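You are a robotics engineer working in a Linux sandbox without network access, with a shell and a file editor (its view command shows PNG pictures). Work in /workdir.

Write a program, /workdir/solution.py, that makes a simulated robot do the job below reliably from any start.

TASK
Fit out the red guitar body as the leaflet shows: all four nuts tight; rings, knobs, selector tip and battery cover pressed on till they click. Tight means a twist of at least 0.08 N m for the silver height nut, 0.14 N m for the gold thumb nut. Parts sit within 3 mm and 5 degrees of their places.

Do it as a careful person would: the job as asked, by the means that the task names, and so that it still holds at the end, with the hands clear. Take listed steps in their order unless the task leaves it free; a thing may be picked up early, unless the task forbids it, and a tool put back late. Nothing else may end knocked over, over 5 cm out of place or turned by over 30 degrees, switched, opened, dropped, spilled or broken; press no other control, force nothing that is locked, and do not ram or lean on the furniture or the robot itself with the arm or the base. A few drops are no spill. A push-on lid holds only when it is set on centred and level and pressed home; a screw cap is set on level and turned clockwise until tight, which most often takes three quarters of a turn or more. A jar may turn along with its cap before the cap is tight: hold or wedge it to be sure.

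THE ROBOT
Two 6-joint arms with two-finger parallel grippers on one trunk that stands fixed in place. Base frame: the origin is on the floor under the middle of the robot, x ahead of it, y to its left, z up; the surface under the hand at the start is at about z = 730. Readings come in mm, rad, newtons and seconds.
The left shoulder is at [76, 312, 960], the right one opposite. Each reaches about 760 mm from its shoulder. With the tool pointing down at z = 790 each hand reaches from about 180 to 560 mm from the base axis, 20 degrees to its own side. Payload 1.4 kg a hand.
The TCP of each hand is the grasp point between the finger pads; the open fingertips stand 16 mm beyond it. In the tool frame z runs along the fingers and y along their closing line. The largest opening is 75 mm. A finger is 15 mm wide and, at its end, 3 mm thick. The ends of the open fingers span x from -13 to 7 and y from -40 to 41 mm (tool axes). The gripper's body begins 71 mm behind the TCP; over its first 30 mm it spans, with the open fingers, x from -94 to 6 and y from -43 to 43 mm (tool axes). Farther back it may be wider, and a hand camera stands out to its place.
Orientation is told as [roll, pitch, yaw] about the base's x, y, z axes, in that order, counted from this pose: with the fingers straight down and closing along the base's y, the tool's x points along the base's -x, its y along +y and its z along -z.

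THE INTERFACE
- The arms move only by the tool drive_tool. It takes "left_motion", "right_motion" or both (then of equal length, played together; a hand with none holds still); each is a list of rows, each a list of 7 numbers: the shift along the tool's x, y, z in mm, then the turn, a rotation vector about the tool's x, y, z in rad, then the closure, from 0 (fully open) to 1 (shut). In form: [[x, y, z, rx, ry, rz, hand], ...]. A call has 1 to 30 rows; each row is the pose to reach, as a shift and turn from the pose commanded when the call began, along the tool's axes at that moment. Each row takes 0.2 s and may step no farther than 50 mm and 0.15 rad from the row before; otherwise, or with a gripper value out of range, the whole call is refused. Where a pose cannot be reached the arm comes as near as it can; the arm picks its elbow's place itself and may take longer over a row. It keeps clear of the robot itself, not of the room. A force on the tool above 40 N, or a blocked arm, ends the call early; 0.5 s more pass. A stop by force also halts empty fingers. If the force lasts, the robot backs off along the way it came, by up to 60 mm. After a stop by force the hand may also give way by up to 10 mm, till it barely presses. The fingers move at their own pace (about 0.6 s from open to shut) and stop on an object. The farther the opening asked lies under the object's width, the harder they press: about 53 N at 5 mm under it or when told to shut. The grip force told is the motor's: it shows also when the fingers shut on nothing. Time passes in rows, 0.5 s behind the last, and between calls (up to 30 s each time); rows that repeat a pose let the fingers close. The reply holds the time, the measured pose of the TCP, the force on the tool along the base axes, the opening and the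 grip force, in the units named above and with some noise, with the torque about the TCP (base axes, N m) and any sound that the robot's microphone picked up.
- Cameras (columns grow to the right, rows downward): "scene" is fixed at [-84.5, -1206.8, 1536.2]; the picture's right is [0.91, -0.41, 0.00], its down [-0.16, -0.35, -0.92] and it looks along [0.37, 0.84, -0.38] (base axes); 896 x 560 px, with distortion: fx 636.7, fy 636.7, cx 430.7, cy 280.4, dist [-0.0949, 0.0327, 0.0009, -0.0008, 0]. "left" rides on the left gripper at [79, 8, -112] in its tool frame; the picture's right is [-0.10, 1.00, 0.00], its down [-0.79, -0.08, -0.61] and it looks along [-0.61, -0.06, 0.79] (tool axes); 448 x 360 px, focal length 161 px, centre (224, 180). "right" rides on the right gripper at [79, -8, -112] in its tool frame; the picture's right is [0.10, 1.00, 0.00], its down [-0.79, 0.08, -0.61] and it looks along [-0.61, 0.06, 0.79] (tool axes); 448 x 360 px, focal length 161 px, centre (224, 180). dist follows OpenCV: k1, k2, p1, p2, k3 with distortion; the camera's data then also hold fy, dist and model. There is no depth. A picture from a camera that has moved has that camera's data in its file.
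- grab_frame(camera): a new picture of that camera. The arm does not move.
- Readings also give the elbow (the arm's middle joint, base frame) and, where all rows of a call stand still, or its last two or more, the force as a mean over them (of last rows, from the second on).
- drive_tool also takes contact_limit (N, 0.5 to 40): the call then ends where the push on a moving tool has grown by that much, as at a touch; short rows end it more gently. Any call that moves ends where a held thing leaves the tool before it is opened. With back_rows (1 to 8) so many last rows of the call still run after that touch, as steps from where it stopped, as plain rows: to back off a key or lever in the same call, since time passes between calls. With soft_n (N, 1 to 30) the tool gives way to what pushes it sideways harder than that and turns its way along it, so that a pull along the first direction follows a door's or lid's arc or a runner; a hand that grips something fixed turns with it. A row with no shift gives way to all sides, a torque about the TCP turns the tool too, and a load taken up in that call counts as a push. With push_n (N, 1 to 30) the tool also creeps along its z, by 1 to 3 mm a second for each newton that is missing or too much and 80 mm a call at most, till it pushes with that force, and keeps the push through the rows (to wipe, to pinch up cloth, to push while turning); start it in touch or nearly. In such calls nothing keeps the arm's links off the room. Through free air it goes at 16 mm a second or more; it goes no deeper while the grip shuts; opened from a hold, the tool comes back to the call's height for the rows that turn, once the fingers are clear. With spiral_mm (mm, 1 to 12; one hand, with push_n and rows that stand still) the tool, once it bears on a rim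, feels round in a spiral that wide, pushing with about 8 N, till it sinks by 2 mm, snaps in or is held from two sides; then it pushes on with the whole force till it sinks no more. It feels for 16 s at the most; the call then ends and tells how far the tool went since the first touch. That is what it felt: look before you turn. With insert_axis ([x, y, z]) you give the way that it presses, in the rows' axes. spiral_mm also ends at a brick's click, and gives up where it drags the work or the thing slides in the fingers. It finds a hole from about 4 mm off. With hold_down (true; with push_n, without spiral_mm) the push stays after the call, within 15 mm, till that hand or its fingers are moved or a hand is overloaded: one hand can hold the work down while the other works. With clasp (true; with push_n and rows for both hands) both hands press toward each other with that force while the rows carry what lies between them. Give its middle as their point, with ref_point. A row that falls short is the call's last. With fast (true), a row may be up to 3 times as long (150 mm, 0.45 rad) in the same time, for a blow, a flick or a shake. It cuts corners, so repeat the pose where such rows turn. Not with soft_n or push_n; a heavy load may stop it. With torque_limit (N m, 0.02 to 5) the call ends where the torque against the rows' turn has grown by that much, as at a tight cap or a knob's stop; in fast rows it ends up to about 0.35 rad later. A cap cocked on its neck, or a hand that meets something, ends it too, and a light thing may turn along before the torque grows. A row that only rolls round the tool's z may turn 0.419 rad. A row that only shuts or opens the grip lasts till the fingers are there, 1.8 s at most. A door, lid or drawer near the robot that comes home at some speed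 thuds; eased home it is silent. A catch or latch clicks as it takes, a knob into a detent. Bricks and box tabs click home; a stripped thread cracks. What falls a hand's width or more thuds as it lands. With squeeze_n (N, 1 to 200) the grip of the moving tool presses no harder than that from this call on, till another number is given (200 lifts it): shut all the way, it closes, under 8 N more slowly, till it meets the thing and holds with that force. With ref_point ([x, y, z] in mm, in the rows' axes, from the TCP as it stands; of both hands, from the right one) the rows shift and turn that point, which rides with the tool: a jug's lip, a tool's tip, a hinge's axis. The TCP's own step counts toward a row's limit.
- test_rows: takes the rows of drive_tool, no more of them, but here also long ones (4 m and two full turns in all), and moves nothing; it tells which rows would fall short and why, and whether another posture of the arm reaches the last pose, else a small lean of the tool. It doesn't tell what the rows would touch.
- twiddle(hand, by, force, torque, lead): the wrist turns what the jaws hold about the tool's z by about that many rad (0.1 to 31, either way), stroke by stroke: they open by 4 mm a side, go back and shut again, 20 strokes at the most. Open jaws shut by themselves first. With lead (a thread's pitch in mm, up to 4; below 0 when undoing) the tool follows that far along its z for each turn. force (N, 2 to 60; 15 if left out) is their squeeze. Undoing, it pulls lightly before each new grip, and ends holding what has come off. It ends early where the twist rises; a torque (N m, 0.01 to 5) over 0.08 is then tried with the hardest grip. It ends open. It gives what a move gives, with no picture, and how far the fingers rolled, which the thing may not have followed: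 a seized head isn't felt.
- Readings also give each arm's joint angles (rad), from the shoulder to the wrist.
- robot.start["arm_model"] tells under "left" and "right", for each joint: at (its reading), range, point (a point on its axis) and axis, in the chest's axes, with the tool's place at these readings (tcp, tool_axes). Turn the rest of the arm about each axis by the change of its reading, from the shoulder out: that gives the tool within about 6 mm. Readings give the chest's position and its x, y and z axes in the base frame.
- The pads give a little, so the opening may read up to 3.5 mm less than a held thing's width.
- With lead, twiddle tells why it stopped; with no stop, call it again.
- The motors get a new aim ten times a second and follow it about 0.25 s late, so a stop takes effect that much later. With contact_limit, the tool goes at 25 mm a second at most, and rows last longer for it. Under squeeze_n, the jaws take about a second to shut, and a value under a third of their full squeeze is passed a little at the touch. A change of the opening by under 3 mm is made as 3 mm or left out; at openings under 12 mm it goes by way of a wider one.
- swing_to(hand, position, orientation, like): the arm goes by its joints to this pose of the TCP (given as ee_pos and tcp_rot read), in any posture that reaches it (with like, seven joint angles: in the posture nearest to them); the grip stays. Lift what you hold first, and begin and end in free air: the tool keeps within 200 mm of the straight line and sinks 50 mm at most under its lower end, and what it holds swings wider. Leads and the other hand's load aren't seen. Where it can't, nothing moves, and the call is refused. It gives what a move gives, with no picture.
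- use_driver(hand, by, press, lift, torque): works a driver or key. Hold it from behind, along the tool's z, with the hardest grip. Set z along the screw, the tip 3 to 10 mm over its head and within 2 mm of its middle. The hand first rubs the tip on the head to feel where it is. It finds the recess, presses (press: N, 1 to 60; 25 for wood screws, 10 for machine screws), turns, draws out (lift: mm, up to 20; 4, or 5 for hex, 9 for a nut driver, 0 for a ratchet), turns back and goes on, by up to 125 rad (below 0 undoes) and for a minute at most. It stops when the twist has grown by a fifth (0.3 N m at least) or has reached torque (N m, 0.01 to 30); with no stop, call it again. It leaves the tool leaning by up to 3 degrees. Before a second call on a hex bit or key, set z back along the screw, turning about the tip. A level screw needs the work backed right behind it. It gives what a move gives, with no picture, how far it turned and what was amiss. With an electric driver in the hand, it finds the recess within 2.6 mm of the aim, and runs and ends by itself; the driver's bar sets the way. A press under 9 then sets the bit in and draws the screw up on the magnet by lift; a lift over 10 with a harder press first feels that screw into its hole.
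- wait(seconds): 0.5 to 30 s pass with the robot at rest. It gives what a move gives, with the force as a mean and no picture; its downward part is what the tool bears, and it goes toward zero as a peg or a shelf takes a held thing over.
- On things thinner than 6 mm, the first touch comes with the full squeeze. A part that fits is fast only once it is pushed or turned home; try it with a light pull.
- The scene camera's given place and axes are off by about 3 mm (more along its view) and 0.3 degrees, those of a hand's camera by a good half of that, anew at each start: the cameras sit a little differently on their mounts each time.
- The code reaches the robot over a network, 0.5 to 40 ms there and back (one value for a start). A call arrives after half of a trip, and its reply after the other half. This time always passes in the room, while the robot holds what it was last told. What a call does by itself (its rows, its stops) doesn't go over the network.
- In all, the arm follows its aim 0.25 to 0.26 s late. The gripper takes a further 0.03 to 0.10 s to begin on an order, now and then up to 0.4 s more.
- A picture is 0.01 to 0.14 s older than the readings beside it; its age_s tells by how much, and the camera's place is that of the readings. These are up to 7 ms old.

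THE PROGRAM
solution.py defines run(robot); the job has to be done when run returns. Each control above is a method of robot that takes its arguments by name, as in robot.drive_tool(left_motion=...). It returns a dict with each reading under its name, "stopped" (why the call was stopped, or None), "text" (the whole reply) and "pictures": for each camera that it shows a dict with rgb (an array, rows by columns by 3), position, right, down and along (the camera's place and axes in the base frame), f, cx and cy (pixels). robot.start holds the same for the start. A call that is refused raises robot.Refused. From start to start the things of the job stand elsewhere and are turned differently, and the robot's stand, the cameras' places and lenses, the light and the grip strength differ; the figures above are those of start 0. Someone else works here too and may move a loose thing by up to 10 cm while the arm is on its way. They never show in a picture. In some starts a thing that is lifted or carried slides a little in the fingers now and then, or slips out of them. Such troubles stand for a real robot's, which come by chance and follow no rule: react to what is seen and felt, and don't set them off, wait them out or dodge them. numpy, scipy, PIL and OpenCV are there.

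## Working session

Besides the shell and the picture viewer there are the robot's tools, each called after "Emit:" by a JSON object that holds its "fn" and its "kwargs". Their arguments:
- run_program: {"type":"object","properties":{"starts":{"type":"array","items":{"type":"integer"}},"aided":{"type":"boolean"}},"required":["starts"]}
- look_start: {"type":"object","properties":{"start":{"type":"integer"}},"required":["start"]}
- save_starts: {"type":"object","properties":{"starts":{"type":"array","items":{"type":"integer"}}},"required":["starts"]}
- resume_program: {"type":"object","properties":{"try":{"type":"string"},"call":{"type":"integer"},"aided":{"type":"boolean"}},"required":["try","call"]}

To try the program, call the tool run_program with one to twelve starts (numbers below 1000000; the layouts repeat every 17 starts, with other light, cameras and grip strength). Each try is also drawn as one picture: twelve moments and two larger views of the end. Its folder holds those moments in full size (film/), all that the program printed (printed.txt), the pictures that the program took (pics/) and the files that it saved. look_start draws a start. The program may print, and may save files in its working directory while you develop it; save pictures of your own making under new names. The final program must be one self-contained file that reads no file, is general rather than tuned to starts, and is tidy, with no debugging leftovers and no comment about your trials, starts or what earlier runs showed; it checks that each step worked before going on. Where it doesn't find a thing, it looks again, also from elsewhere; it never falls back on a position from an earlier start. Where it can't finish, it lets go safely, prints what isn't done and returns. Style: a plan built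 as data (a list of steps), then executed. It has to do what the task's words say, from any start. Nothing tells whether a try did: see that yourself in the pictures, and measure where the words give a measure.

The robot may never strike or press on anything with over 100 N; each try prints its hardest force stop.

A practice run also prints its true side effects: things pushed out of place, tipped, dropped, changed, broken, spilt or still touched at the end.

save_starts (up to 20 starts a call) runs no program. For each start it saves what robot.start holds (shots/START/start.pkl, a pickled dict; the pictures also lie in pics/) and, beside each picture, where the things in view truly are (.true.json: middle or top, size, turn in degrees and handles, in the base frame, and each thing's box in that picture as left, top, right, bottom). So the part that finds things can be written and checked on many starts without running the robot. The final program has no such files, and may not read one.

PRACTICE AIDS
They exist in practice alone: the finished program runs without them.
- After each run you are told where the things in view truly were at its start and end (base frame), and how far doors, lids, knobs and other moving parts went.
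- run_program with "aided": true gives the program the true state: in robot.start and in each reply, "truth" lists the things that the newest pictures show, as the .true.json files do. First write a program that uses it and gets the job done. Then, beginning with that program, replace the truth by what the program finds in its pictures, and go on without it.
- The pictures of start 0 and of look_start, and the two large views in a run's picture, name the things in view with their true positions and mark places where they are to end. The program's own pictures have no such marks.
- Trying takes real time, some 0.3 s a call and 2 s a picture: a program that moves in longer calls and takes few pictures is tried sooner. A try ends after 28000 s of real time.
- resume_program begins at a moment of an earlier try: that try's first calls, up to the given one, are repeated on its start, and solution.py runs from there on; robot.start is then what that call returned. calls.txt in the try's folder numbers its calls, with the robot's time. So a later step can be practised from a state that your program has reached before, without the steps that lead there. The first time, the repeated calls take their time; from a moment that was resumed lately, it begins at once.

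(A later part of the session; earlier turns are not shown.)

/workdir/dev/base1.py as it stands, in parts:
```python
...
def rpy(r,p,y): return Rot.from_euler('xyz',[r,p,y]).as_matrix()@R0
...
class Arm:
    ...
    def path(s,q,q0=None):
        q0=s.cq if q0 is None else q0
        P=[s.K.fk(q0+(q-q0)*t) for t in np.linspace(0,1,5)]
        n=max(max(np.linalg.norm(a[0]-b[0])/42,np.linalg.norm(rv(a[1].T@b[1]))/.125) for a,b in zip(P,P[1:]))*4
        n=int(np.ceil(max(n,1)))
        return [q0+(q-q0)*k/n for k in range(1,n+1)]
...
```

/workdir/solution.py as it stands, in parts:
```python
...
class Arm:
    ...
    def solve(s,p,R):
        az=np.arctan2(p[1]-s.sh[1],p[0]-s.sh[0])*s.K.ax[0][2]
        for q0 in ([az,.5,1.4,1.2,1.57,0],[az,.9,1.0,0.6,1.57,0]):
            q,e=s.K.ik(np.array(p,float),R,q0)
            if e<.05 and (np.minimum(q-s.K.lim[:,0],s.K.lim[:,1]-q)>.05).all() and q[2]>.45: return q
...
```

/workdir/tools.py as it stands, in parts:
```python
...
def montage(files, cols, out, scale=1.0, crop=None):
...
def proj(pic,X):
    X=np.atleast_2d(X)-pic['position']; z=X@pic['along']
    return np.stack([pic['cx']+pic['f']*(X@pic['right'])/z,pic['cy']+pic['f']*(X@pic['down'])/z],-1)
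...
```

View /workdir/tmp/a.png

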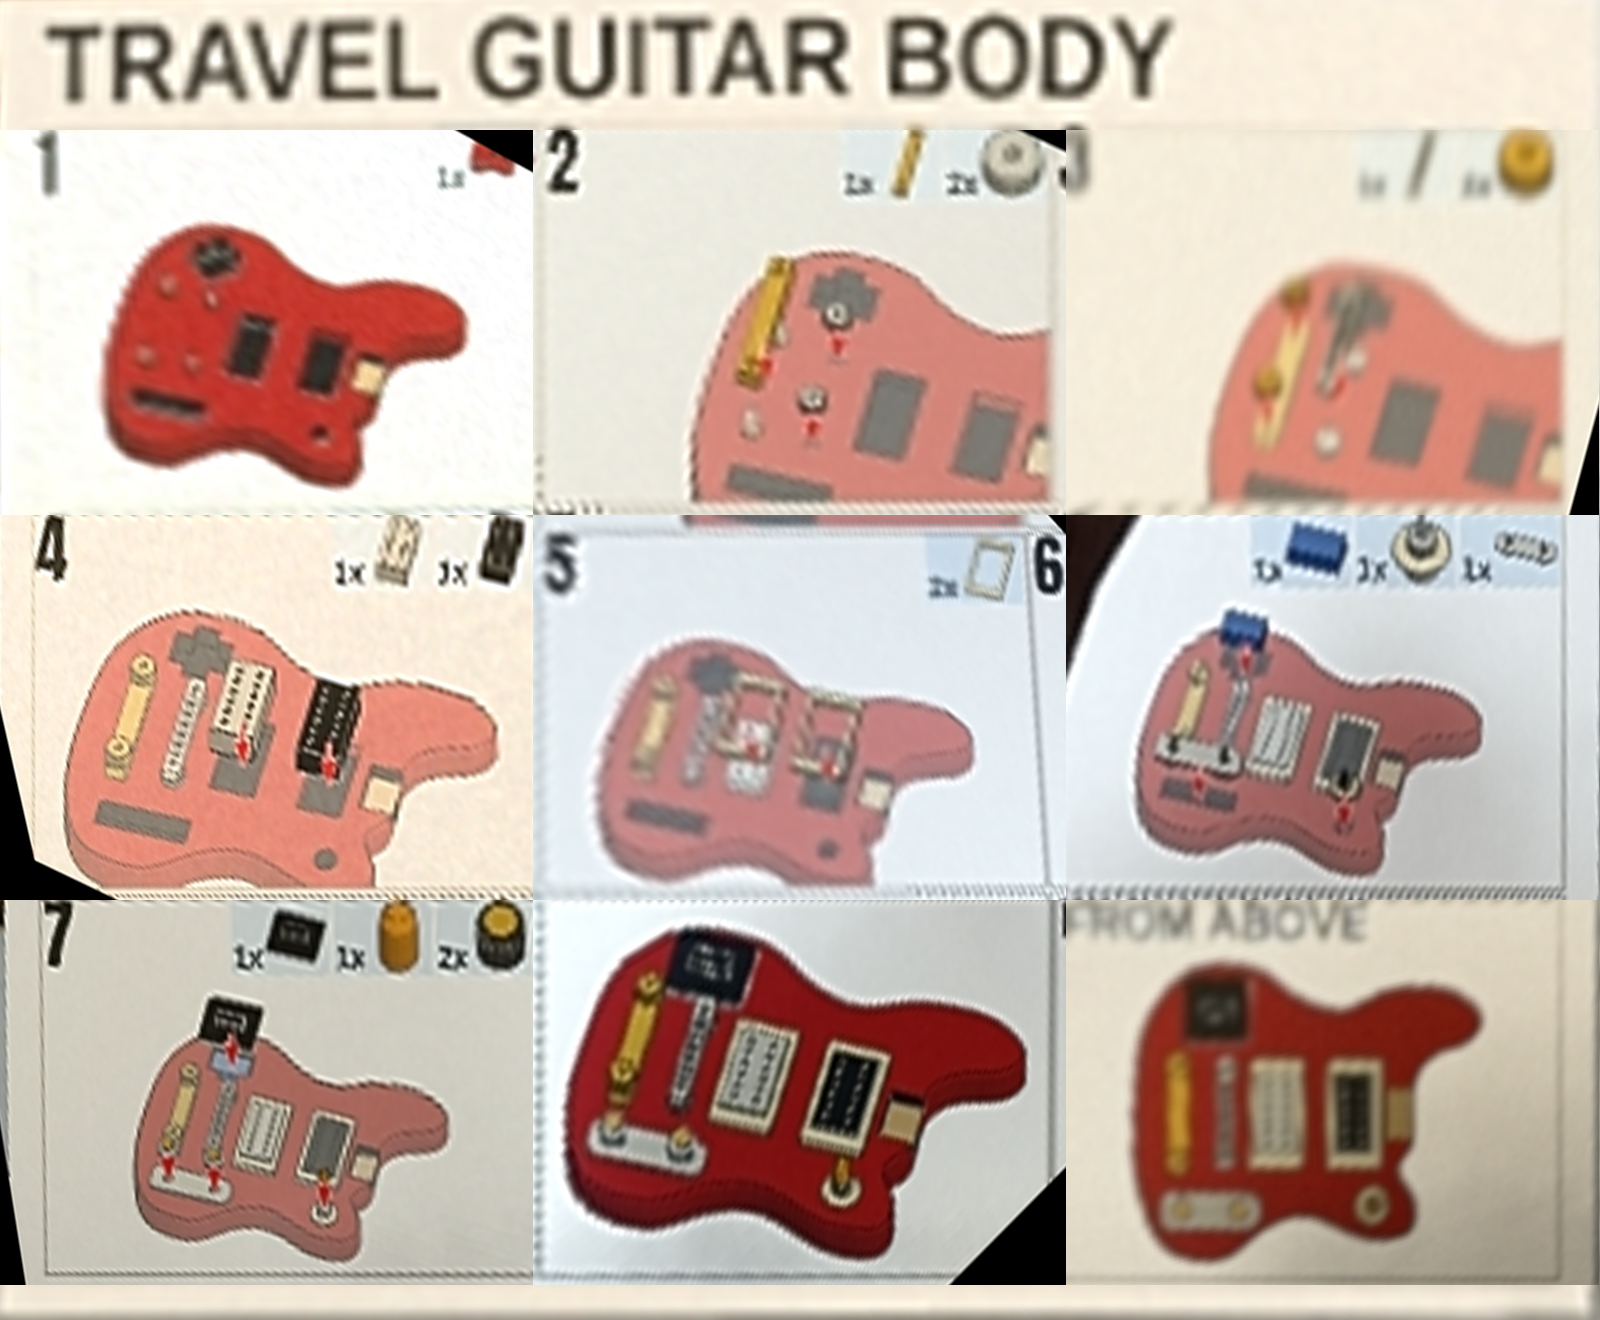

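```bash
cd /workdir
cat > dev/10_geom.py <<'E'
import base64
import zlib
from dataclasses import dataclass, field

import cv2
import numpy as np
from scipy.spatial import ConvexHull

# ---------------------------------------------------------------- geometry

X, Y, Z = np.eye(3)
DOWN = np.diag([-1.0, 1.0, -1.0])  # tool axes with the fingers straight down


def unit(v):
    return v / (np.linalg.norm(v, axis=-1, keepdims=True) + 1e-12)


def cross(a, b):
    i, j = [1, 2, 0], [2, 0, 1]
    return a[..., i] * b[..., j] - a[..., j] * b[..., i]


def rot(vector):
    return cv2.Rodrigues(np.array(vector, float))[0]


def rotvec(R):
    return cv2.Rodrigues(np.ascontiguousarray(R, float))[0].ravel()


def frame(p=(0, 0, 0), R=np.eye(3)):
    T = np.eye(4)
    T[:3, :3], T[:3, 3] = R, p
    return T


def inv(T):
    return frame(-T[:3, :3].T @ T[:3, 3], T[:3, :3].T)


def apply(T, points):
    return np.asarray(points, float) @ T[:3, :3].T + T[:3, 3]


def nudge(T, twist):
    """T shifted by twist[:3] and turned about its own origin by twist[3:], in world axes."""
    return frame(T[:3, 3] + twist[:3], rot(twist[3:]) @ T[:3, :3])


def twist_to(T, goal):
    return np.r_[goal[:3, 3] - T[:3, 3], rotvec(goal[:3, :3] @ T[:3, :3].T)]


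def raised(T, height):
    return frame(T[:3, 3] + height * Z, T[:3, :3])


def angle(a, b):
    return float(np.arccos(np.clip(unit(a) @ unit(b), -1, 1)))


def turn_onto(a, b):
    """The least rotation that takes direction a to direction b."""
    axis = cross(a, b)
    if np.linalg.norm(axis) < 1e-9:
        axis = cross(a, X if abs(a[0]) < 0.9 else Y)
    return rot(unit(axis) * angle(a, b))


def spread(shift, turn):
    """A diagonal pose covariance from standard deviations in mm and rad."""
    return np.diag(np.r_[np.broadcast_to(shift, 3), np.broadcast_to(turn, 3)] ** 2.0)


def circle(r, x=0.0, y=0.0, n=24):
    t = np.arange(n) * 2 * np.pi / n
    return np.c_[x + r * np.cos(t), y + r * np.sin(t)]


def rectangle(length, width, x=0.0, y=0.0, corner=0.0):
    signs = np.array([[1, 1], [-1, 1], [-1, -1], [1, -1]])
    centres = signs * [length / 2 - corner, width / 2 - corner] + [x, y]
    if not corner:
        return centres
    t = np.arange(4)[:, None] * np.pi / 2 + np.linspace(0, np.pi / 2, 4)
    return (centres[:, None] + corner * np.stack([np.cos(t), np.sin(t)], -1)).reshape(-1, 2)


def at_height(outline, z):
    return np.c_[outline, np.full(len(outline), float(z))]


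class Solid:
    """A convex body: its corners and its bounding planes."""

    def __init__(self, points):
        self.hull = ConvexHull(points)
        self.corners = np.asarray(points, float)[self.hull.vertices]
        self.planes = np.unique(self.hull.equations.round(5), axis=0)

    def blocks(self, points, eye):
        """Which lines of sight from the eye to these points pass through the body."""
        a = points @ self.planes[:, :3].T + self.planes[:, 3]
        b = (self.planes[:, :3] @ eye + self.planes[:, 3]) - a
        t = -a / np.where(np.abs(b) < 1e-9, 1e-9, b)
        enter = np.where(b < 0, t, 0).max(1)
        leave = np.where(b >= 0, t, 1).min(1)
        return (leave - enter) * np.linalg.norm(eye - points, axis=1) > 0.5

    def gap(self, points):
        """A lower bound of each point's distance from the body; negative inside."""
        return (points @ self.planes[:, :3].T + self.planes[:, 3]).max(-1)


class Shape:
    """Convex solids, and samples along the edges that a picture of them may show.

    A sample is a row: point, direction, the normals of the two faces, whether it shows
    only as an outline, weight, and whether it is a pocket's rim (dark inside).
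    """

    def __init__(self, step=2.5):
        self.step, self.solids, self.edges = step, [], np.zeros((0, 15))

    def line(self, a, b, n1, n2, smooth=False, weight=1.0, rim=False):
        length = np.linalg.norm(b - a)
        n = max(1, round(length / self.step))
        points = a + (b - a) * ((np.arange(n) + 0.5) / n)[:, None]
        rest = np.r_[unit(b - a), n1, n2, smooth, weight * length / n / self.step, rim]
        self.edges = np.vstack([self.edges, np.c_[points, np.tile(rest, (n, 1))]])
        return self

    def solid(self, *layers, weight=1.0):
        """Add the convex hull of (outline, height) layers."""
        body = Solid(np.vstack([at_height(*layer) for layer in layers]))
        self.solids.append(body)
        hull = body.hull
        for i, j in np.ndindex(hull.neighbors.shape):
            k = hull.neighbors[i, j]
            n1, n2 = hull.equations[i, :3], hull.equations[k, :3]
            if weight and k > i and n1 @ n2 < 0.9999:
                a, b = hull.points[np.delete(hull.simplices[i], j)]
                self.line(a, b, n1, n2, n1 @ n2 > 0.6, weight)
        return self

    def prism(self, outline, low, high, weight=1.0):
        return self.solid((outline, low), (outline, high), weight=weight)

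    def lathe(self, *profile, x=0.0, y=0.0, weight=1.0):
        """Add a turned body from (radius, height) pairs."""
        n = 24 if max(r for r, _ in profile) > 4 else 12
        return self.solid(*[(circle(r, x, y, n), z) for r, z in profile], weight=weight)

    def mark(self, outline, z, side=1, weight=1.0, rim=False):
        """Add a closed line on a face that looks up (side 1) or down (side -1)."""
        points = at_height(outline, z)
        for a, b in zip(points, np.roll(points, -1, 0)):
            self.line(a, b, side * Z, side * Z, False, weight, rim)
        return self

    def corners(self):
        return np.vstack([body.corners for body in self.solids])

    def blocks(self, points, eye):
        hidden = np.zeros(len(points), bool)
        for body in self.solids:
            hidden |= body.blocks(points, eye)
        return hidden

    def gap(self, points):
        return np.min([body.gap(points) for body in self.solids], 0)

    def seen_from(self, eye):
        """The edge samples that an eye at this place in the shape's own frame can see."""
        e = self.edges
        sight = unit(eye - e[:, :3])
        f1, f2 = (sight * e[:, 6:9]).sum(1), (sight * e[:, 9:12]).sum(1)
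        e = e[np.where(e[:, 12] > 0, f1 * f2 < 0, np.maximum(f1, f2) > 0.12)]
        return e[~self.blocks(e[:, :3] + 0.1 * (e[:, 6:9] + e[:, 9:12]), eye)]

E
cat > dev/30_fit.py <<'E'

# ---------------------------------------------------------------- fitting shapes to pictures


class View:
    """A hand camera's picture, the camera's pose, and the things that hide parts of it."""

    def __init__(self, picture, pose, screens=()):
        self.rgb = np.ascontiguousarray(picture["rgb"])
        self.pixels = self.rgb.astype(np.float32)
        self.f = picture["f"]
        self.centre = np.array([picture["cx"], picture["cy"]]) - 0.5
        self.size = np.array(self.rgb.shape[1::-1])
        self.pose, self.screens = pose, list(screens)

    @property
    def eye(self):
        return self.pose[:3, 3]

    def project(self, points):
        local = (points - self.eye) @ self.pose[:3, :3]
        depth = np.maximum(local[..., 2], 1.0)
        return local[..., :2] / depth[..., None] * self.f + self.centre, depth

    def rays(self, uv):
        xy = (np.asarray(uv, float) - self.centre) / self.f
        return unit(np.concatenate([xy, np.ones_like(xy[..., :1])], -1) @ self.pose[:3, :3].T)

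    def shows(self, points, margin=2, screens=()):
        uv, depth = self.project(points)
        ok = (depth > 20) & (uv > margin).all(1) & (uv < self.size - 1 - margin).all(1)
        for shape, T in [*self.screens, *screens]:
            if ok.any():
                back = inv(T)
                ok[ok] = ~shape.blocks(apply(back, points[ok]), apply(back, self.eye))
        return ok


def sample(image, uv, how=cv2.INTER_LINEAR):
    uv = uv.astype(np.float32)
    return cv2.remap(image, uv[..., 0], uv[..., 1], how, borderMode=cv2.BORDER_REPLICATE)


def edge_evidence(view, pieces, T, reach, screens=()):
    """Look across each visible model edge for colour steps.

    pieces are (shape, pose in the model's frame). Gives the edge points, the derivative of
    their offset (px) by the model's twist, their weights, and the offsets and strengths
    of the three best steps at each.
    """
    rows = []
    for shape, local in pieces:
        pose = T @ local
        e = shape.seen_from(apply(inv(pose), view.eye))
        rows.append(np.c_[apply(pose, e[:, :3]), e[:, 3:6] @ pose[:3, :3].T, e[:, 13:]])
    e = np.vstack(rows)
    e = e[view.shows(e[:, :3], 2, screens)]
    if len(e) < 3:
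        return None
    points = e[:, :3]
    uv, depth = view.project(points)
    along = view.project(points + 0.1 * e[:, 3:6])[0] - uv
    weight = e[:, 6] * np.minimum(np.linalg.norm(along, axis=1) * 10, 1.5)
    along = unit(along)
    normal = np.c_[-along[:, 1], along[:, 0]]
    steps = np.arange(-reach - 1.5, reach + 1.6, 0.5)
    line = uv[:, None] + steps[:, None] * normal[:, None]
    profile = sum(sample(view.pixels, line + s * along[:, None], cv2.INTER_CUBIC)
                  for s in (-0.8, 0, 0.8)) / 3
    change = profile[:, 3:] - profile[:, :-3]
    steps = (steps[3:] + steps[:-3]) / 2
    size = np.where(e[:, 7:] > 0, np.maximum(change[..., 0], 0) * 1.5, np.linalg.norm(change, axis=2))
    before, middle, after = size[:, :-2], size[:, 1:-1], size[:, 2:]
    peak = np.where((middle > before) & (middle >= after), middle, 0)
    offset = steps[1:-1] + 0.25 * np.clip((after - before) / (2 * middle - before - after + 1e-3), -1, 1)
    near_best = cv2.dilate(size, np.ones((1, 11), np.uint8))[:, 1:-1]
    strength = peak ** 2 / (peak ** 2 + 18 ** 2) * np.minimum(1.6 * peak / (near_best + 1e-3), 1) ** 2
    best = np.argsort(-strength * np.exp(-0.5 * (offset / reach) ** 2), 1)[:, :3]
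    pull = np.c_[normal * view.f, -((uv - view.centre) * normal).sum(1)] / depth[:, None]
    pull = pull @ view.pose[:3, :3].T
    slope = np.c_[pull, cross(points - T[:3, 3], pull)]
    return points, slope, weight, np.take_along_axis(offset, best, 1), np.take_along_axis(strength, best, 1)


@dataclass
class Fit:
    pose: np.ndarray
    information: np.ndarray  # what the pictures alone tell of the pose
    score: float = 0.0  # the share of the visible edges that were found
    amount: float = 0.0  # how much edge was visible


def fit(views, pieces, start, cov, reaches=(5, 3, 2), prior=None, screens=()):
    """Move a model from its start pose until its edges lie on those of the pictures."""
    if isinstance(pieces, Shape):
        pieces = [(pieces, np.eye(4))]
    prior = start if prior is None else prior
    stiffness = np.linalg.inv(cov)
    result = Fit(start, np.zeros((6, 6)))
    for reach in reaches:
        found = [edge_evidence(view, pieces, result.pose, reach, screens) for view in views]
        found = [f for f in found if f is not None]
        if not found:
            break
        _, slope, weight, offset, strength = (np.concatenate(part) for part in zip(*found))
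        home, step = twist_to(result.pose, prior), np.zeros(6)
        for sigma in np.geomspace(0.55 * reach, max(0.2 * reach, 0.6), 6):
            match = strength * np.exp(-0.5 * ((offset - (slope @ step)[:, None]) / sigma) ** 2)
            share = match / (match.sum(1, keepdims=True) + 0.1)
            trust = weight / max(sigma, 0.8) ** 2
            information = slope.T @ (slope * (trust * share.sum(1))[:, None])
            wish = slope.T @ (trust * (share * offset).sum(1))
            step = np.linalg.solve(information + stiffness, wish + stiffness @ home)
        match = strength * np.exp(-0.5 * ((offset - (slope @ step)[:, None]) / 0.7) ** 2)
        result = Fit(nudge(result.pose, step), information, weight @ match.max(1) / weight.sum(), weight.sum())
    return result

E
cat > tmp/finger.py <<'E'
from tools import *
D=pickle.load(open('runs/008_start7/log.pkl','rb'))
E=[e for e in D['log'] if e['name']=='own']
ims=[cv2.resize(e['pic']['rgb'][130:360,90:360,::-1],None,fx=3.5,fy=3.5,interpolation=cv2.INTER_CUBIC) for e in (E[0],E[2])]
for im in ims:
    im[:]=(255*(im/255.)**.55).astype(np.uint8)
    for x in range(100,360,20):
        cv2.putText(im,str(x),(int((x-90+.5)*3.5)-10,12),0,.4,(0,0,255))
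        for y in range(140,360,20): cv2.circle(im,(int((x-90+.5)*3.5),int((y-130+.5)*3.5)),1,(0,0,255),-1); cv2.putText(im,str(y),(0,int((y-130+.5)*3.5)+4),0,.4,(0,0,255))
montage(ims,2,'tmp/a.png'); print([e['width'] for e in E])
for side in ('left','right'):
    e=[e for e in D['log'] if e['cam']==side][0]; p=e['pic']
    print(side, e['R'].T@(p['position']-e['p']), (e['R'].T@np.c_[p['right'],p['down'],p['along']]).T.round(4).tolist())
E
python3 tmp/finger.py
```

```text
[75.0, 75.0, 0.0, 0.0]
left [  78.20352996    7.32431871 -112.27088784] [[-0.0975, 0.9953, -0.0003], [-0.7871, -0.0772, -0.6119], [-0.6091, -0.0594, 0.791]]
right [  80.1121092    -9.21314988 -112.28146698] [[0.0978, 0.9952, -0.0013], [-0.7878, 0.0766, -0.6112], [-0.6082, 0.0609, 0.7914]]
```

View /workdir/tmp/a.png

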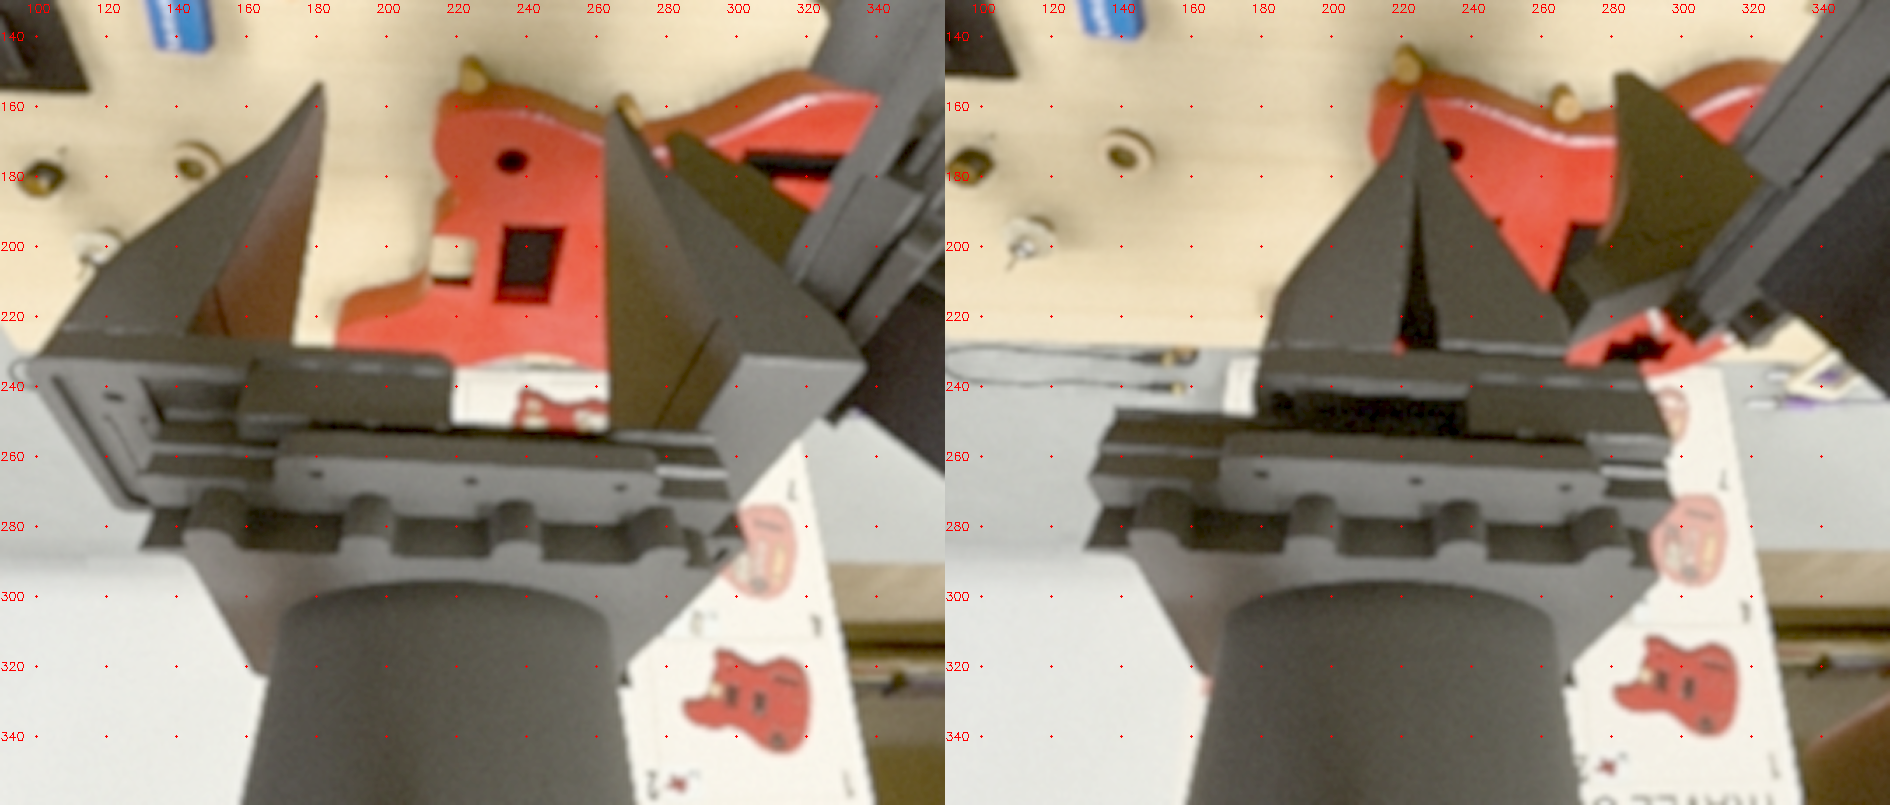

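```bash
cd /workdir; cat > tmp/finger2.py <<'E'
from tools import *
import sys; sys.path.insert(0,'dev')
from base1 import rpy
np.set_printoptions(suppress=True,precision=1,linewidth=200)
c=np.array([79,-8,-112.]); A=np.array([[0.0978, 0.9952, -0.0013], [-0.7878, 0.0766, -0.6112], [-0.6082, 0.0609, 0.7914]])
ray=lambda u:np.array([(u[0]-223.5)/161.4,(u[1]-179.5)/161.4,1])@A
for n,uo,uc,s in (('tipA',(181,153.5),(223.3,156.5),-1),('midA',(164,175),(211,179),-1),('kneeA',(119,205),(187,210),-1),('baseA',(108,222),(181,228),-1),('inA',(143,224),(219,229),-1),('tipB',(264.5,160),(224.7,156.5),1),('inB',(301,231),(230,229),1),('baseB',(336,233),(267,232),1),('backB',(291,254),(238,252),1)):
    t=np.linalg.lstsq(np.c_[ray(uo),-ray(uc)],[0,37.5*s,0],rcond=None)[0]; print(n,c+t[1]*ray(uc))
for side in ('left','right'):
  ims=[]
  for s in range(17):
    d=pickle.load(open('shots/%d/start.pkl'%s,'rb')); p=d['pictures'][side]; R=rpy(*d[side+'_tcp_rot'])
    g=p['rgb'][...,0].astype(np.float32)
    if s==0: ref=g
    w=np.eye(2,3,dtype=np.float32); m=np.zeros((360,448),np.uint8); m[245:300,160:285]=1
    cc,w=cv2.findTransformECC(ref[240:305,150:295],g[240:305,150:295],w,cv2.MOTION_TRANSLATION)
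    if s<7: print(side,s,R.T@(p['position']-d[side+'_ee_pos']),(R.T@p['along']*1000),w[:,2],round(cc,2))
E
python3 tmp/finger2.py
```

```text
tipA [ 7.2 -0.9 15.2]
midA [ -1.3 -10.1  -8.1]
kneeA [  7.4 -21.8 -49.8]
baseA [  4.5 -23.2 -60. ]
inA [  9.5  -3.4 -62.7]
tipB [ 5.2  0.5 18.9]
inB [  9.6   2.2 -62.4]
baseB [  9.5  21.3 -62.9]
backB [-26.4  12.4 -54.9]
left 0 [  79.7    7.9 -112.2] [-608.1  -60.7  791.6] [-0.  0.] 1.0
left 1 [  80.     7.6 -112.2] [-608.7  -59.8  791.2] [-3.1  1. ] 0.96
left 2 [  79.7    8.4 -112.2] [-610.6  -59.9  789.6] [ 1.6 -1.5] 0.92
left 3 [  79.     8.6 -111.8] [-608.3  -60.8  791.4] [ 1. -2.] 0.92
left 4 [  78.3    7.5 -112.1] [-609.8  -60.5  790.3] [-2.7 -1.9] 0.91
left 5 [  78.8    7.2 -112.1] [-609.5  -59.3  790.5] [-0.4  6. ] 0.92
left 6 [  79.5    8.3 -112.4] [-608.8  -58.8  791.2] [3.9 1.1] 0.9
right 0 [  77.2   -7.  -111.8] [-609.2   58.2  790.8] [-0.  0.] 1.0
right 1 [  77.6   -6.1 -112.1] [-608.5   58.2  791.4] [2.6 0.4] 0.93
right 2 [  77.3   -7.8 -111.9] [-609.8   59.5  790.3] [-0.8  1.9] 0.81
right 3 [  77.7   -8.6 -112. ] [-609.1   58.8  791. ] [5.3 3.8] 0.96
right 4 [  80.4   -8.3 -112.2] [-608.9   58.5  791.1] [0.9 4.1] 0.94
right 5 [  80.7   -7.5 -112. ] [-608.4   59.1  791.4] [2.6 2.3] 0.93
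right 6 [  77.4   -7.3 -111.7] [-608.8   60.8  791. ] [4.1 3.9] 0.88
```

```bash
cd /workdir; cat > dev/20_shapes.py <<'E'

# ---------------------------------------------------------------- the things of the job (mm)

TABLE_Z, BOARD_Z, BODY_Z = 730.0, 742.0, 776.0


def pickup_shape(dx=9.0, dy=10.4, r=2.3, bevel=1.0, corner=2.0):
    side, face = rectangle(38, 70, corner=corner), rectangle(38 - 2 * bevel, 70 - 2 * bevel, corner=1.0)
    shape = Shape().solid((side, -13), (side, 13 - bevel), (face, 13))
    shape.mark(rectangle(38 - bevel, 70 - bevel), 13.2, weight=0.5)
    for x in (-dx, dx):
        for y in (np.arange(6) - 2.5) * dy:
            shape.mark(circle(r, x, y, 6), 13.2, weight=0.6)
    return shape


def bridge_shape(top=5.0, y=37.0, r=3.2):
    shape = Shape().prism(rectangle(14, 92), -5, top)
    return shape.mark(circle(r, 0, y, 10), top).mark(circle(r, 0, -y, 10), top)


def tailpiece_shape(y=41.0, r=3.5):
    shape = Shape().prism(rectangle(18, 102), -6.5, 6.5)
    return shape.mark(circle(r, 0, y, 10), 6.5).mark(circle(r, 0, -y, 10), 6.5)


def plate_shape(low=-2.0, high=1.0, corner=11.0, x=28.0, pot=9.5, shaft=3.0, neck=14.0):
    shape = Shape().prism(rectangle(92, 30, corner=corner), low, high)
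    for side in (-x, x):
        shape.lathe((pot - 1.5, -16.5), (pot, -15), (pot, low), x=side, weight=0.5)
        shape.lathe((shaft, high), (shaft, neck), (1, 16.5), x=side, weight=1.5)
    return shape


def selector_shape(body=8.0, low=-7.0, high=-5.0, collar=8.0, top=4.0, lever=2.0):
    shape = Shape(2).lathe((body, -21), (body, low), weight=0.6).lathe((16, low), (16, high))
    return shape.lathe((collar, high), (collar, top)).lathe((lever, top), (lever, 19.5), (0.7, 21), weight=1.5)


def battery_shape(a=-24.0, b=24.0, w=26.0):
    return Shape().prism(rectangle(b - a, w, (a + b) / 2), -8.5, 8.5)


def ring_shape(a=39.0, b=71.0, length=52.0, width=92.0):
    outer, inner = rectangle(length, width), rectangle(a, b)
    shape = Shape()
    shape.edges = Shape().prism(outer, -4, 4).mark(inner, 4).mark(inner, -4).edges
    for i in range(4):
        shape.prism(np.array([outer[i - 1], outer[i], inner[i], inner[i - 1]]), -4, 4, weight=0)
    return shape


def nut_shape(r=10.0, half=4.0, bore=2.8):
    shape = Shape(2).lathe((r, -half), (r, half))
    return shape.mark(circle(bore, n=10), half).mark(circle(bore, n=10), -half, -1)


def knob_shape(r=10.5, r2=10.0, shoulder=6.0, top=8.8, cap=7.8):
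    shape = Shape(2).lathe((r, -8.5), (r2, shoulder), (top, 8.5))
    return shape.mark(circle(cap), 8.5, weight=1.5).mark(circle(3.2, n=10), -8.5, -1, weight=0.3)


def tip_shape(r=6.0, r2=5.7, z=4.0, bore=2.2):
    dome = [(r2 * np.cos(t), z + (9.5 - z) * np.sin(t)) for t in (0, 0.45, 0.9, 1.35)]
    return Shape(1.5).lathe((r, -9.5), *dome).mark(circle(bore, n=10), -9.5, -1)


def cover_shape(low=-4.0, high=-1.0, corner=4.0, length=32.0, width=11.0):
    shape = Shape().prism(rectangle(66, 58, corner=corner), low, high)
    return shape.prism(rectangle(length, width), high, 9, weight=0.4)


def finger_shape(side, tx=6.0, ty=1.6, tb=2.0, mx=7.0, my=6.5, mb=-14.0, ky=22.0, kx=8.0, bb=-64.0, bi=2.7):
    """One finger about the TCP, with its inner face at y = 0."""
    def section(front, back, inner, outer, outer_back):
        return np.array([[front, inner], [front, outer], [back, outer_back], [back, inner]]) * [1, side]
    tip, waist = section(tx, tb, 0, ty, ty), section(mx, mb, 0, my, 3)
    shape = Shape().solid((tip, 16), (waist, -2))
    shape.solid((waist, -2), (section(kx, bb * 0.8, bi * 0.8, ky, 10), -50), (section(9, bb, bi, 23, 12), -63))
    shape.edges[:, 12] = 1
    shape.edges = shape.edges[shape.edges[:, 2] > -48]
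    return shape


def pockets_shape(x1=-28.5, x2=46.5, a=38.6, b=70.0, cx=-93.5, cy=-81.0, cl=79.0, cw=22.0, bx=-87.5, by=86.0,
                  bl=49.0, bw=27.0, nl=21.0, nw=47.0, sx=66.0, sy=-79.0, sr=8.5, y0=0.0):
    corner = np.array([[bl, bw], [nl, bw], [nl, nw]]) / 2
    half = np.vstack([corner, corner[::-1] * [-1, 1]])
    outlines = {"silver pickup": rectangle(a, b, x1, y0), "black pickup": rectangle(a, b, x2, y0),
                "plate": rectangle(cl, cw, cx, cy), "battery": np.vstack([half, -half]) + [bx, by],
                "selector": circle(sr, sx, sy, 16)}
    return {name: Shape(3).mark(outline, 0, rim=True) for name, outline in outlines.items()}


def board_shape(x=0.0, y=0.0, top=BOARD_Z - BODY_Z):
    return Shape(12).prism(rectangle(850, 330, x, y), top - 12, top)

E
cat > dev/40_arm.py <<'E'

# ---------------------------------------------------------------- the arms

JOINTS = [0, 1, 3, 4, 5, 6]  # the readings of the six real joints
FRICTION = np.array([6, 25, 15, 12, 9, 10]) * 1e-3  # how far each joint trails its command


def read_pose(reply, side):
    roll, pitch, yaw = reply[side + "_tcp_rot"]
    return frame(reply[side + "_ee_pos"], rot(yaw * Z) @ rot(pitch * Y) @ rot(roll * X) @ DOWN)


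class Chain:
    """The kinematics of one arm."""

    def __init__(self, start, side):
        model = start["arm_model"][side]
        chest = np.array(start["chest position"])
        self.zero = np.array(model["at"])[JOINTS]
        self.low, self.high = np.array(model["range"])[JOINTS].T
        self.points = np.array(model["point"])[JOINTS] + chest
        self.axes = unit(np.array(model["axis"])[JOINTS])
        self.tool = frame(model["tcp"] + chest, rot(rotvec(np.array(model["tool_axes"]).T)))
        self.shoulder = self.points[0]

    def links(self, q):
        """The tool's pose, and each joint's axis and place."""
        R, t, axes, points = np.eye(3), np.zeros(3), [], []
        for axis, point, turn in zip(self.axes, self.points, q - self.zero):
            axes.append(R @ axis)
            points.append(R @ point + t)
            R = R @ rot(axis * turn)
            t = points[-1] - R @ point
        return frame(t, R) @ self.tool, np.array(axes), np.array(points)

    def forward(self, q):
        return self.links(q)[0]

    def jacobian(self, q, origin=None):
        T, axes, points = self.links(q)
        return np.vstack([cross(axes, (T[:3, 3] if origin is None else origin) - points).T, axes.T])

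    def inverse(self, goal, q):
        """The joint angles near q that give this pose, or None."""
        scale = np.array([1, 1, 1, 200, 200, 200.0])
        for _ in range(30):
            T, axes, points = self.links(q)
            error = twist_to(T, goal) * scale
            size = np.linalg.norm(error)
            if size < 0.005:
                return q
            J = np.vstack([cross(axes, T[:3, 3] - points).T, axes.T]) * scale[:, None]
            step = np.linalg.solve(J.T @ J + np.eye(6) * (1 + 0.1 * min(size, 100) ** 2), J.T @ error)
            q = q + step * min(1, 0.5 / np.abs(step).max())
        return None

    def gravity(self, q):
        """Roughly the weight's torque (N m) about each joint."""
        T, axes, points = self.links(q)
        masses = [(1.3, points[2], 2), (1.0, points[3], 3), (0.9, apply(T, [-44, 0, -125]), 6)]
        return sum(-0.00981 * m * cross(axes, p - points)[:, 2] * (np.arange(6) < n) for m, p, n in masses)

E
cat > build.py <<'E'
import glob,sys
def source(extra=()):
    return ''.join(open(f).read() for f in sorted(glob.glob('/workdir/dev/[0-9][0-9]_*.py'))+list(extra))
if __name__=='__main__':
    open('/workdir/solution.py','w').write(source(sys.argv[1:]))
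E
cat > lib.py <<'E'
import build,pickle,inspect,time,glob,sys
exec(compile(build.source(),'<lib>','exec'))
from tools import montage
from scipy.spatial import cKDTree
np.set_printoptions(suppress=True,precision=2,linewidth=200)
def campose(pic): return frame(pic['position'],rot(rotvec(np.c_[pic['right'],pic['down'],pic['along']])))
def defaults(f): return {k:v.default for k,v in inspect.signature(f).parameters.items() if isinstance(v.default,float)}
def aspieces(p): return [(p,np.eye(4))] if isinstance(p,Shape) else p
def refine(make,params,groups,its=4,sd=2.,reach=2,verbose=True,fixed=()):
    "groups: dicts views,pose,cov,prior,screens,arg"
    P=dict(params); keys=[k for k in P if k not in fixed]
    for it in range(its):
        A=np.eye(len(keys))/sd**2; b=np.array([(params[k]-P[k]) for k in keys])/sd**2; sc=[]; cache={}
        for g in groups:
            arg=g.get('arg',())
            if arg not in cache:
                base=aspieces(make(*arg,**P)); pts=lambda pc:np.vstack([apply(T,s.edges[:,:3]) for s,T in pc]); p0=pts(base); D=[]
                for k in keys:
                    p1=pts(aspieces(make(*arg,**{**P,k:P[k]+.01}))); d=(p1[cKDTree(p1).query(p0)[1]]-p0)/.01; d[np.linalg.norm(d,axis=1)>6]=0; D.append(d)
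                cache[arg]=(base,cKDTree(p0),np.stack(D,-1))
            base,tree,D=cache[arg]
            r=fit(g['views'],base,g['pose'],g['cov'],(3,2),g['prior'],g.get('screens',())); g['pose']=r.pose; g['score']=r.score; sc.append(r.score)
            ev=[e for e in (edge_evidence(v,base,r.pose,reach,g.get('screens',())) for v in g['views']) if e is not None]
            if not ev or r.score<g.get('least',.15): continue
            pt,sl,w,off,st=(np.concatenate(x) for x in zip(*ev))
            J=np.einsum('ni,nik->nk',sl[:,:3]@r.pose[:3,:3],D[tree.query(apply(inv(r.pose),pt))[1]])
            m=st*np.exp(-.5*(off/(.5*reach))**2); sh=m/(m.sum(1,keepdims=True)+.1); W=w*sh.sum(1); y=w*(sh*off).sum(1)
            S=np.linalg.inv(g['cov']); App=sl.T@(sl*W[:,None])+S; Apk=sl.T@(J*W[:,None]); bp=sl.T@y+S@twist_to(r.pose,g['prior'])
            K=np.linalg.solve(App,Apk); A+=J.T@(J*W[:,None])-Apk.T@K; b+=J.T@y-K.T@bp
        d=np.linalg.solve(A,b)
        for k,x in zip(keys,d): P[k]+=float(x)
    if verbose: print('score %.3f'%np.mean(sc),', '.join('%s=%.1f'%(k,P[k]) for k in keys),'| last step %.2f'%np.abs(d).max())
    return P
def draw(view,pieces,T,im=None,s=3,col=(0,255,0),screens=()):
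    if im is None: im=cv2.resize(view.rgb[...,::-1],None,fx=s,fy=s,interpolation=cv2.INTER_CUBIC)
    for sh,L in aspieces(pieces):
        e=sh.seen_from(apply(inv(T@L),view.eye)); p=apply(T@L,e[:,:3]); p=p[view.shows(p,2,screens)]
        for u in (view.project(p)[0]+.5)*s-.5: cv2.circle(im,(int(u[0]*16),int(u[1]*16)),10,col,-1,cv2.LINE_AA,4)
    return im
def cut(im,view,p,r,s=3,out=None):
    u=(view.project(np.array(p,float))[0]+.5)*s
    o=cv2.getRectSubPix(im,(int(2*r*s),)*2,(float(u[0]),float(u[1])))[::-1,::-1].copy()
    return cv2.resize(o,(out,out),interpolation=cv2.INTER_AREA) if out else o
E
cat > tmp/grip.py <<'E'
from lib import *
def make(w,**k): return [(finger_shape(s,**k),frame([0,s*w/2,0])) for s in (-1,1)]
groups=[]
for run in ['007_start9','007_start4','007_start16','008_start7','008_start8']:
    D=pickle.load(open('runs/%s/log.pkl'%run,'rb'))
    for side in ('left','right'):
        E=[e for e in D['log'] if e['cam']==side and e['width']>70][::4][:10]
        groups.append(dict(views=[View(e['pic'],inv(frame(e['p'],e['R']))@campose(E[0]['pic']) if 0 else inv(frame(E[0]['p'],E[0]['R']))@campose(E[0]['pic'])) for e in E],pose=np.eye(4),prior=np.eye(4),cov=spread(1.5,.002),arg=(75.,)))
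for s in range(17):
    d=pickle.load(open('shots/%d/start.pkl'%s,'rb'))
    for side in ('left','right'):
        p=d['pictures'][side]
        groups.append(dict(views=[View(p,inv(read_pose(d,side))@campose(p))],pose=np.eye(4),prior=np.eye(4),cov=spread(1.5,.002),arg=(75.,)))
P=defaults(finger_shape)
for g in groups: g['pose']=fit(g['views'],make(75.,**P),g['pose'],g['cov'],(7,5,3)).pose
P=refine(make,P,groups,5,reach=3); P=refine(make,P,groups,5)
t=np.array([g['pose'][:3,3] for g in groups]); print(t.mean(0),t.std(0)); print(t[:10].tolist().__repr__()[:0],t[:10].ravel()); print(np.array([g['score'] for g in groups]))
montage([draw(g['views'][0],make(75.,**P),g['pose'],s=3)[420:750,280:1060] for g in groups[:2]+groups[10:14]],2,'tmp/a.png')
E
time python3 tmp/grip.py
```

```text
score 0.621 tx=10.6, ty=3.1, tb=10.9, mx=-0.3, my=8.1, mb=-14.4, ky=19.5, kx=6.8, bb=-73.5, bi=4.8 | last step 3.36
score 0.631 tx=15.8, ty=1.5, tb=16.5, mx=0.1, my=8.6, mb=-12.6, ky=19.5, kx=6.8, bb=-76.7, bi=5.8 | last step 1.24
[-0.95 -0.45  7.95] [1.6  1.46 1.7 ]
 [-2.48 -1.47 10.22 -1.39  1.25 11.16 -1.51 -2.31  8.38 -0.97 -3.37  8.73  0.7  -0.81  4.03 -1.87 -2.15  9.74 -3.58 -1.01  9.92  0.67 -1.07  8.95 -0.22 -0.17  9.29 -1.51 -0.73  6.84]
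[0.65 0.64 0.63 0.65 0.64 0.65 0.63 0.55 0.64 0.57 0.67 0.67 0.66 0.67 0.58 0.63 0.61 0.65 0.57 0.68 0.6  0.66 0.56 0.62 0.59 0.63 0.61 0.68 0.62 0.65 0.62 0.66 0.58 0.63 0.62 0.67 0.61 0.61 0.66
 0.63 0.66 0.63 0.66 0.65]
real	0m7.074s
user	0m6.097s
sys	0m0.789s
```

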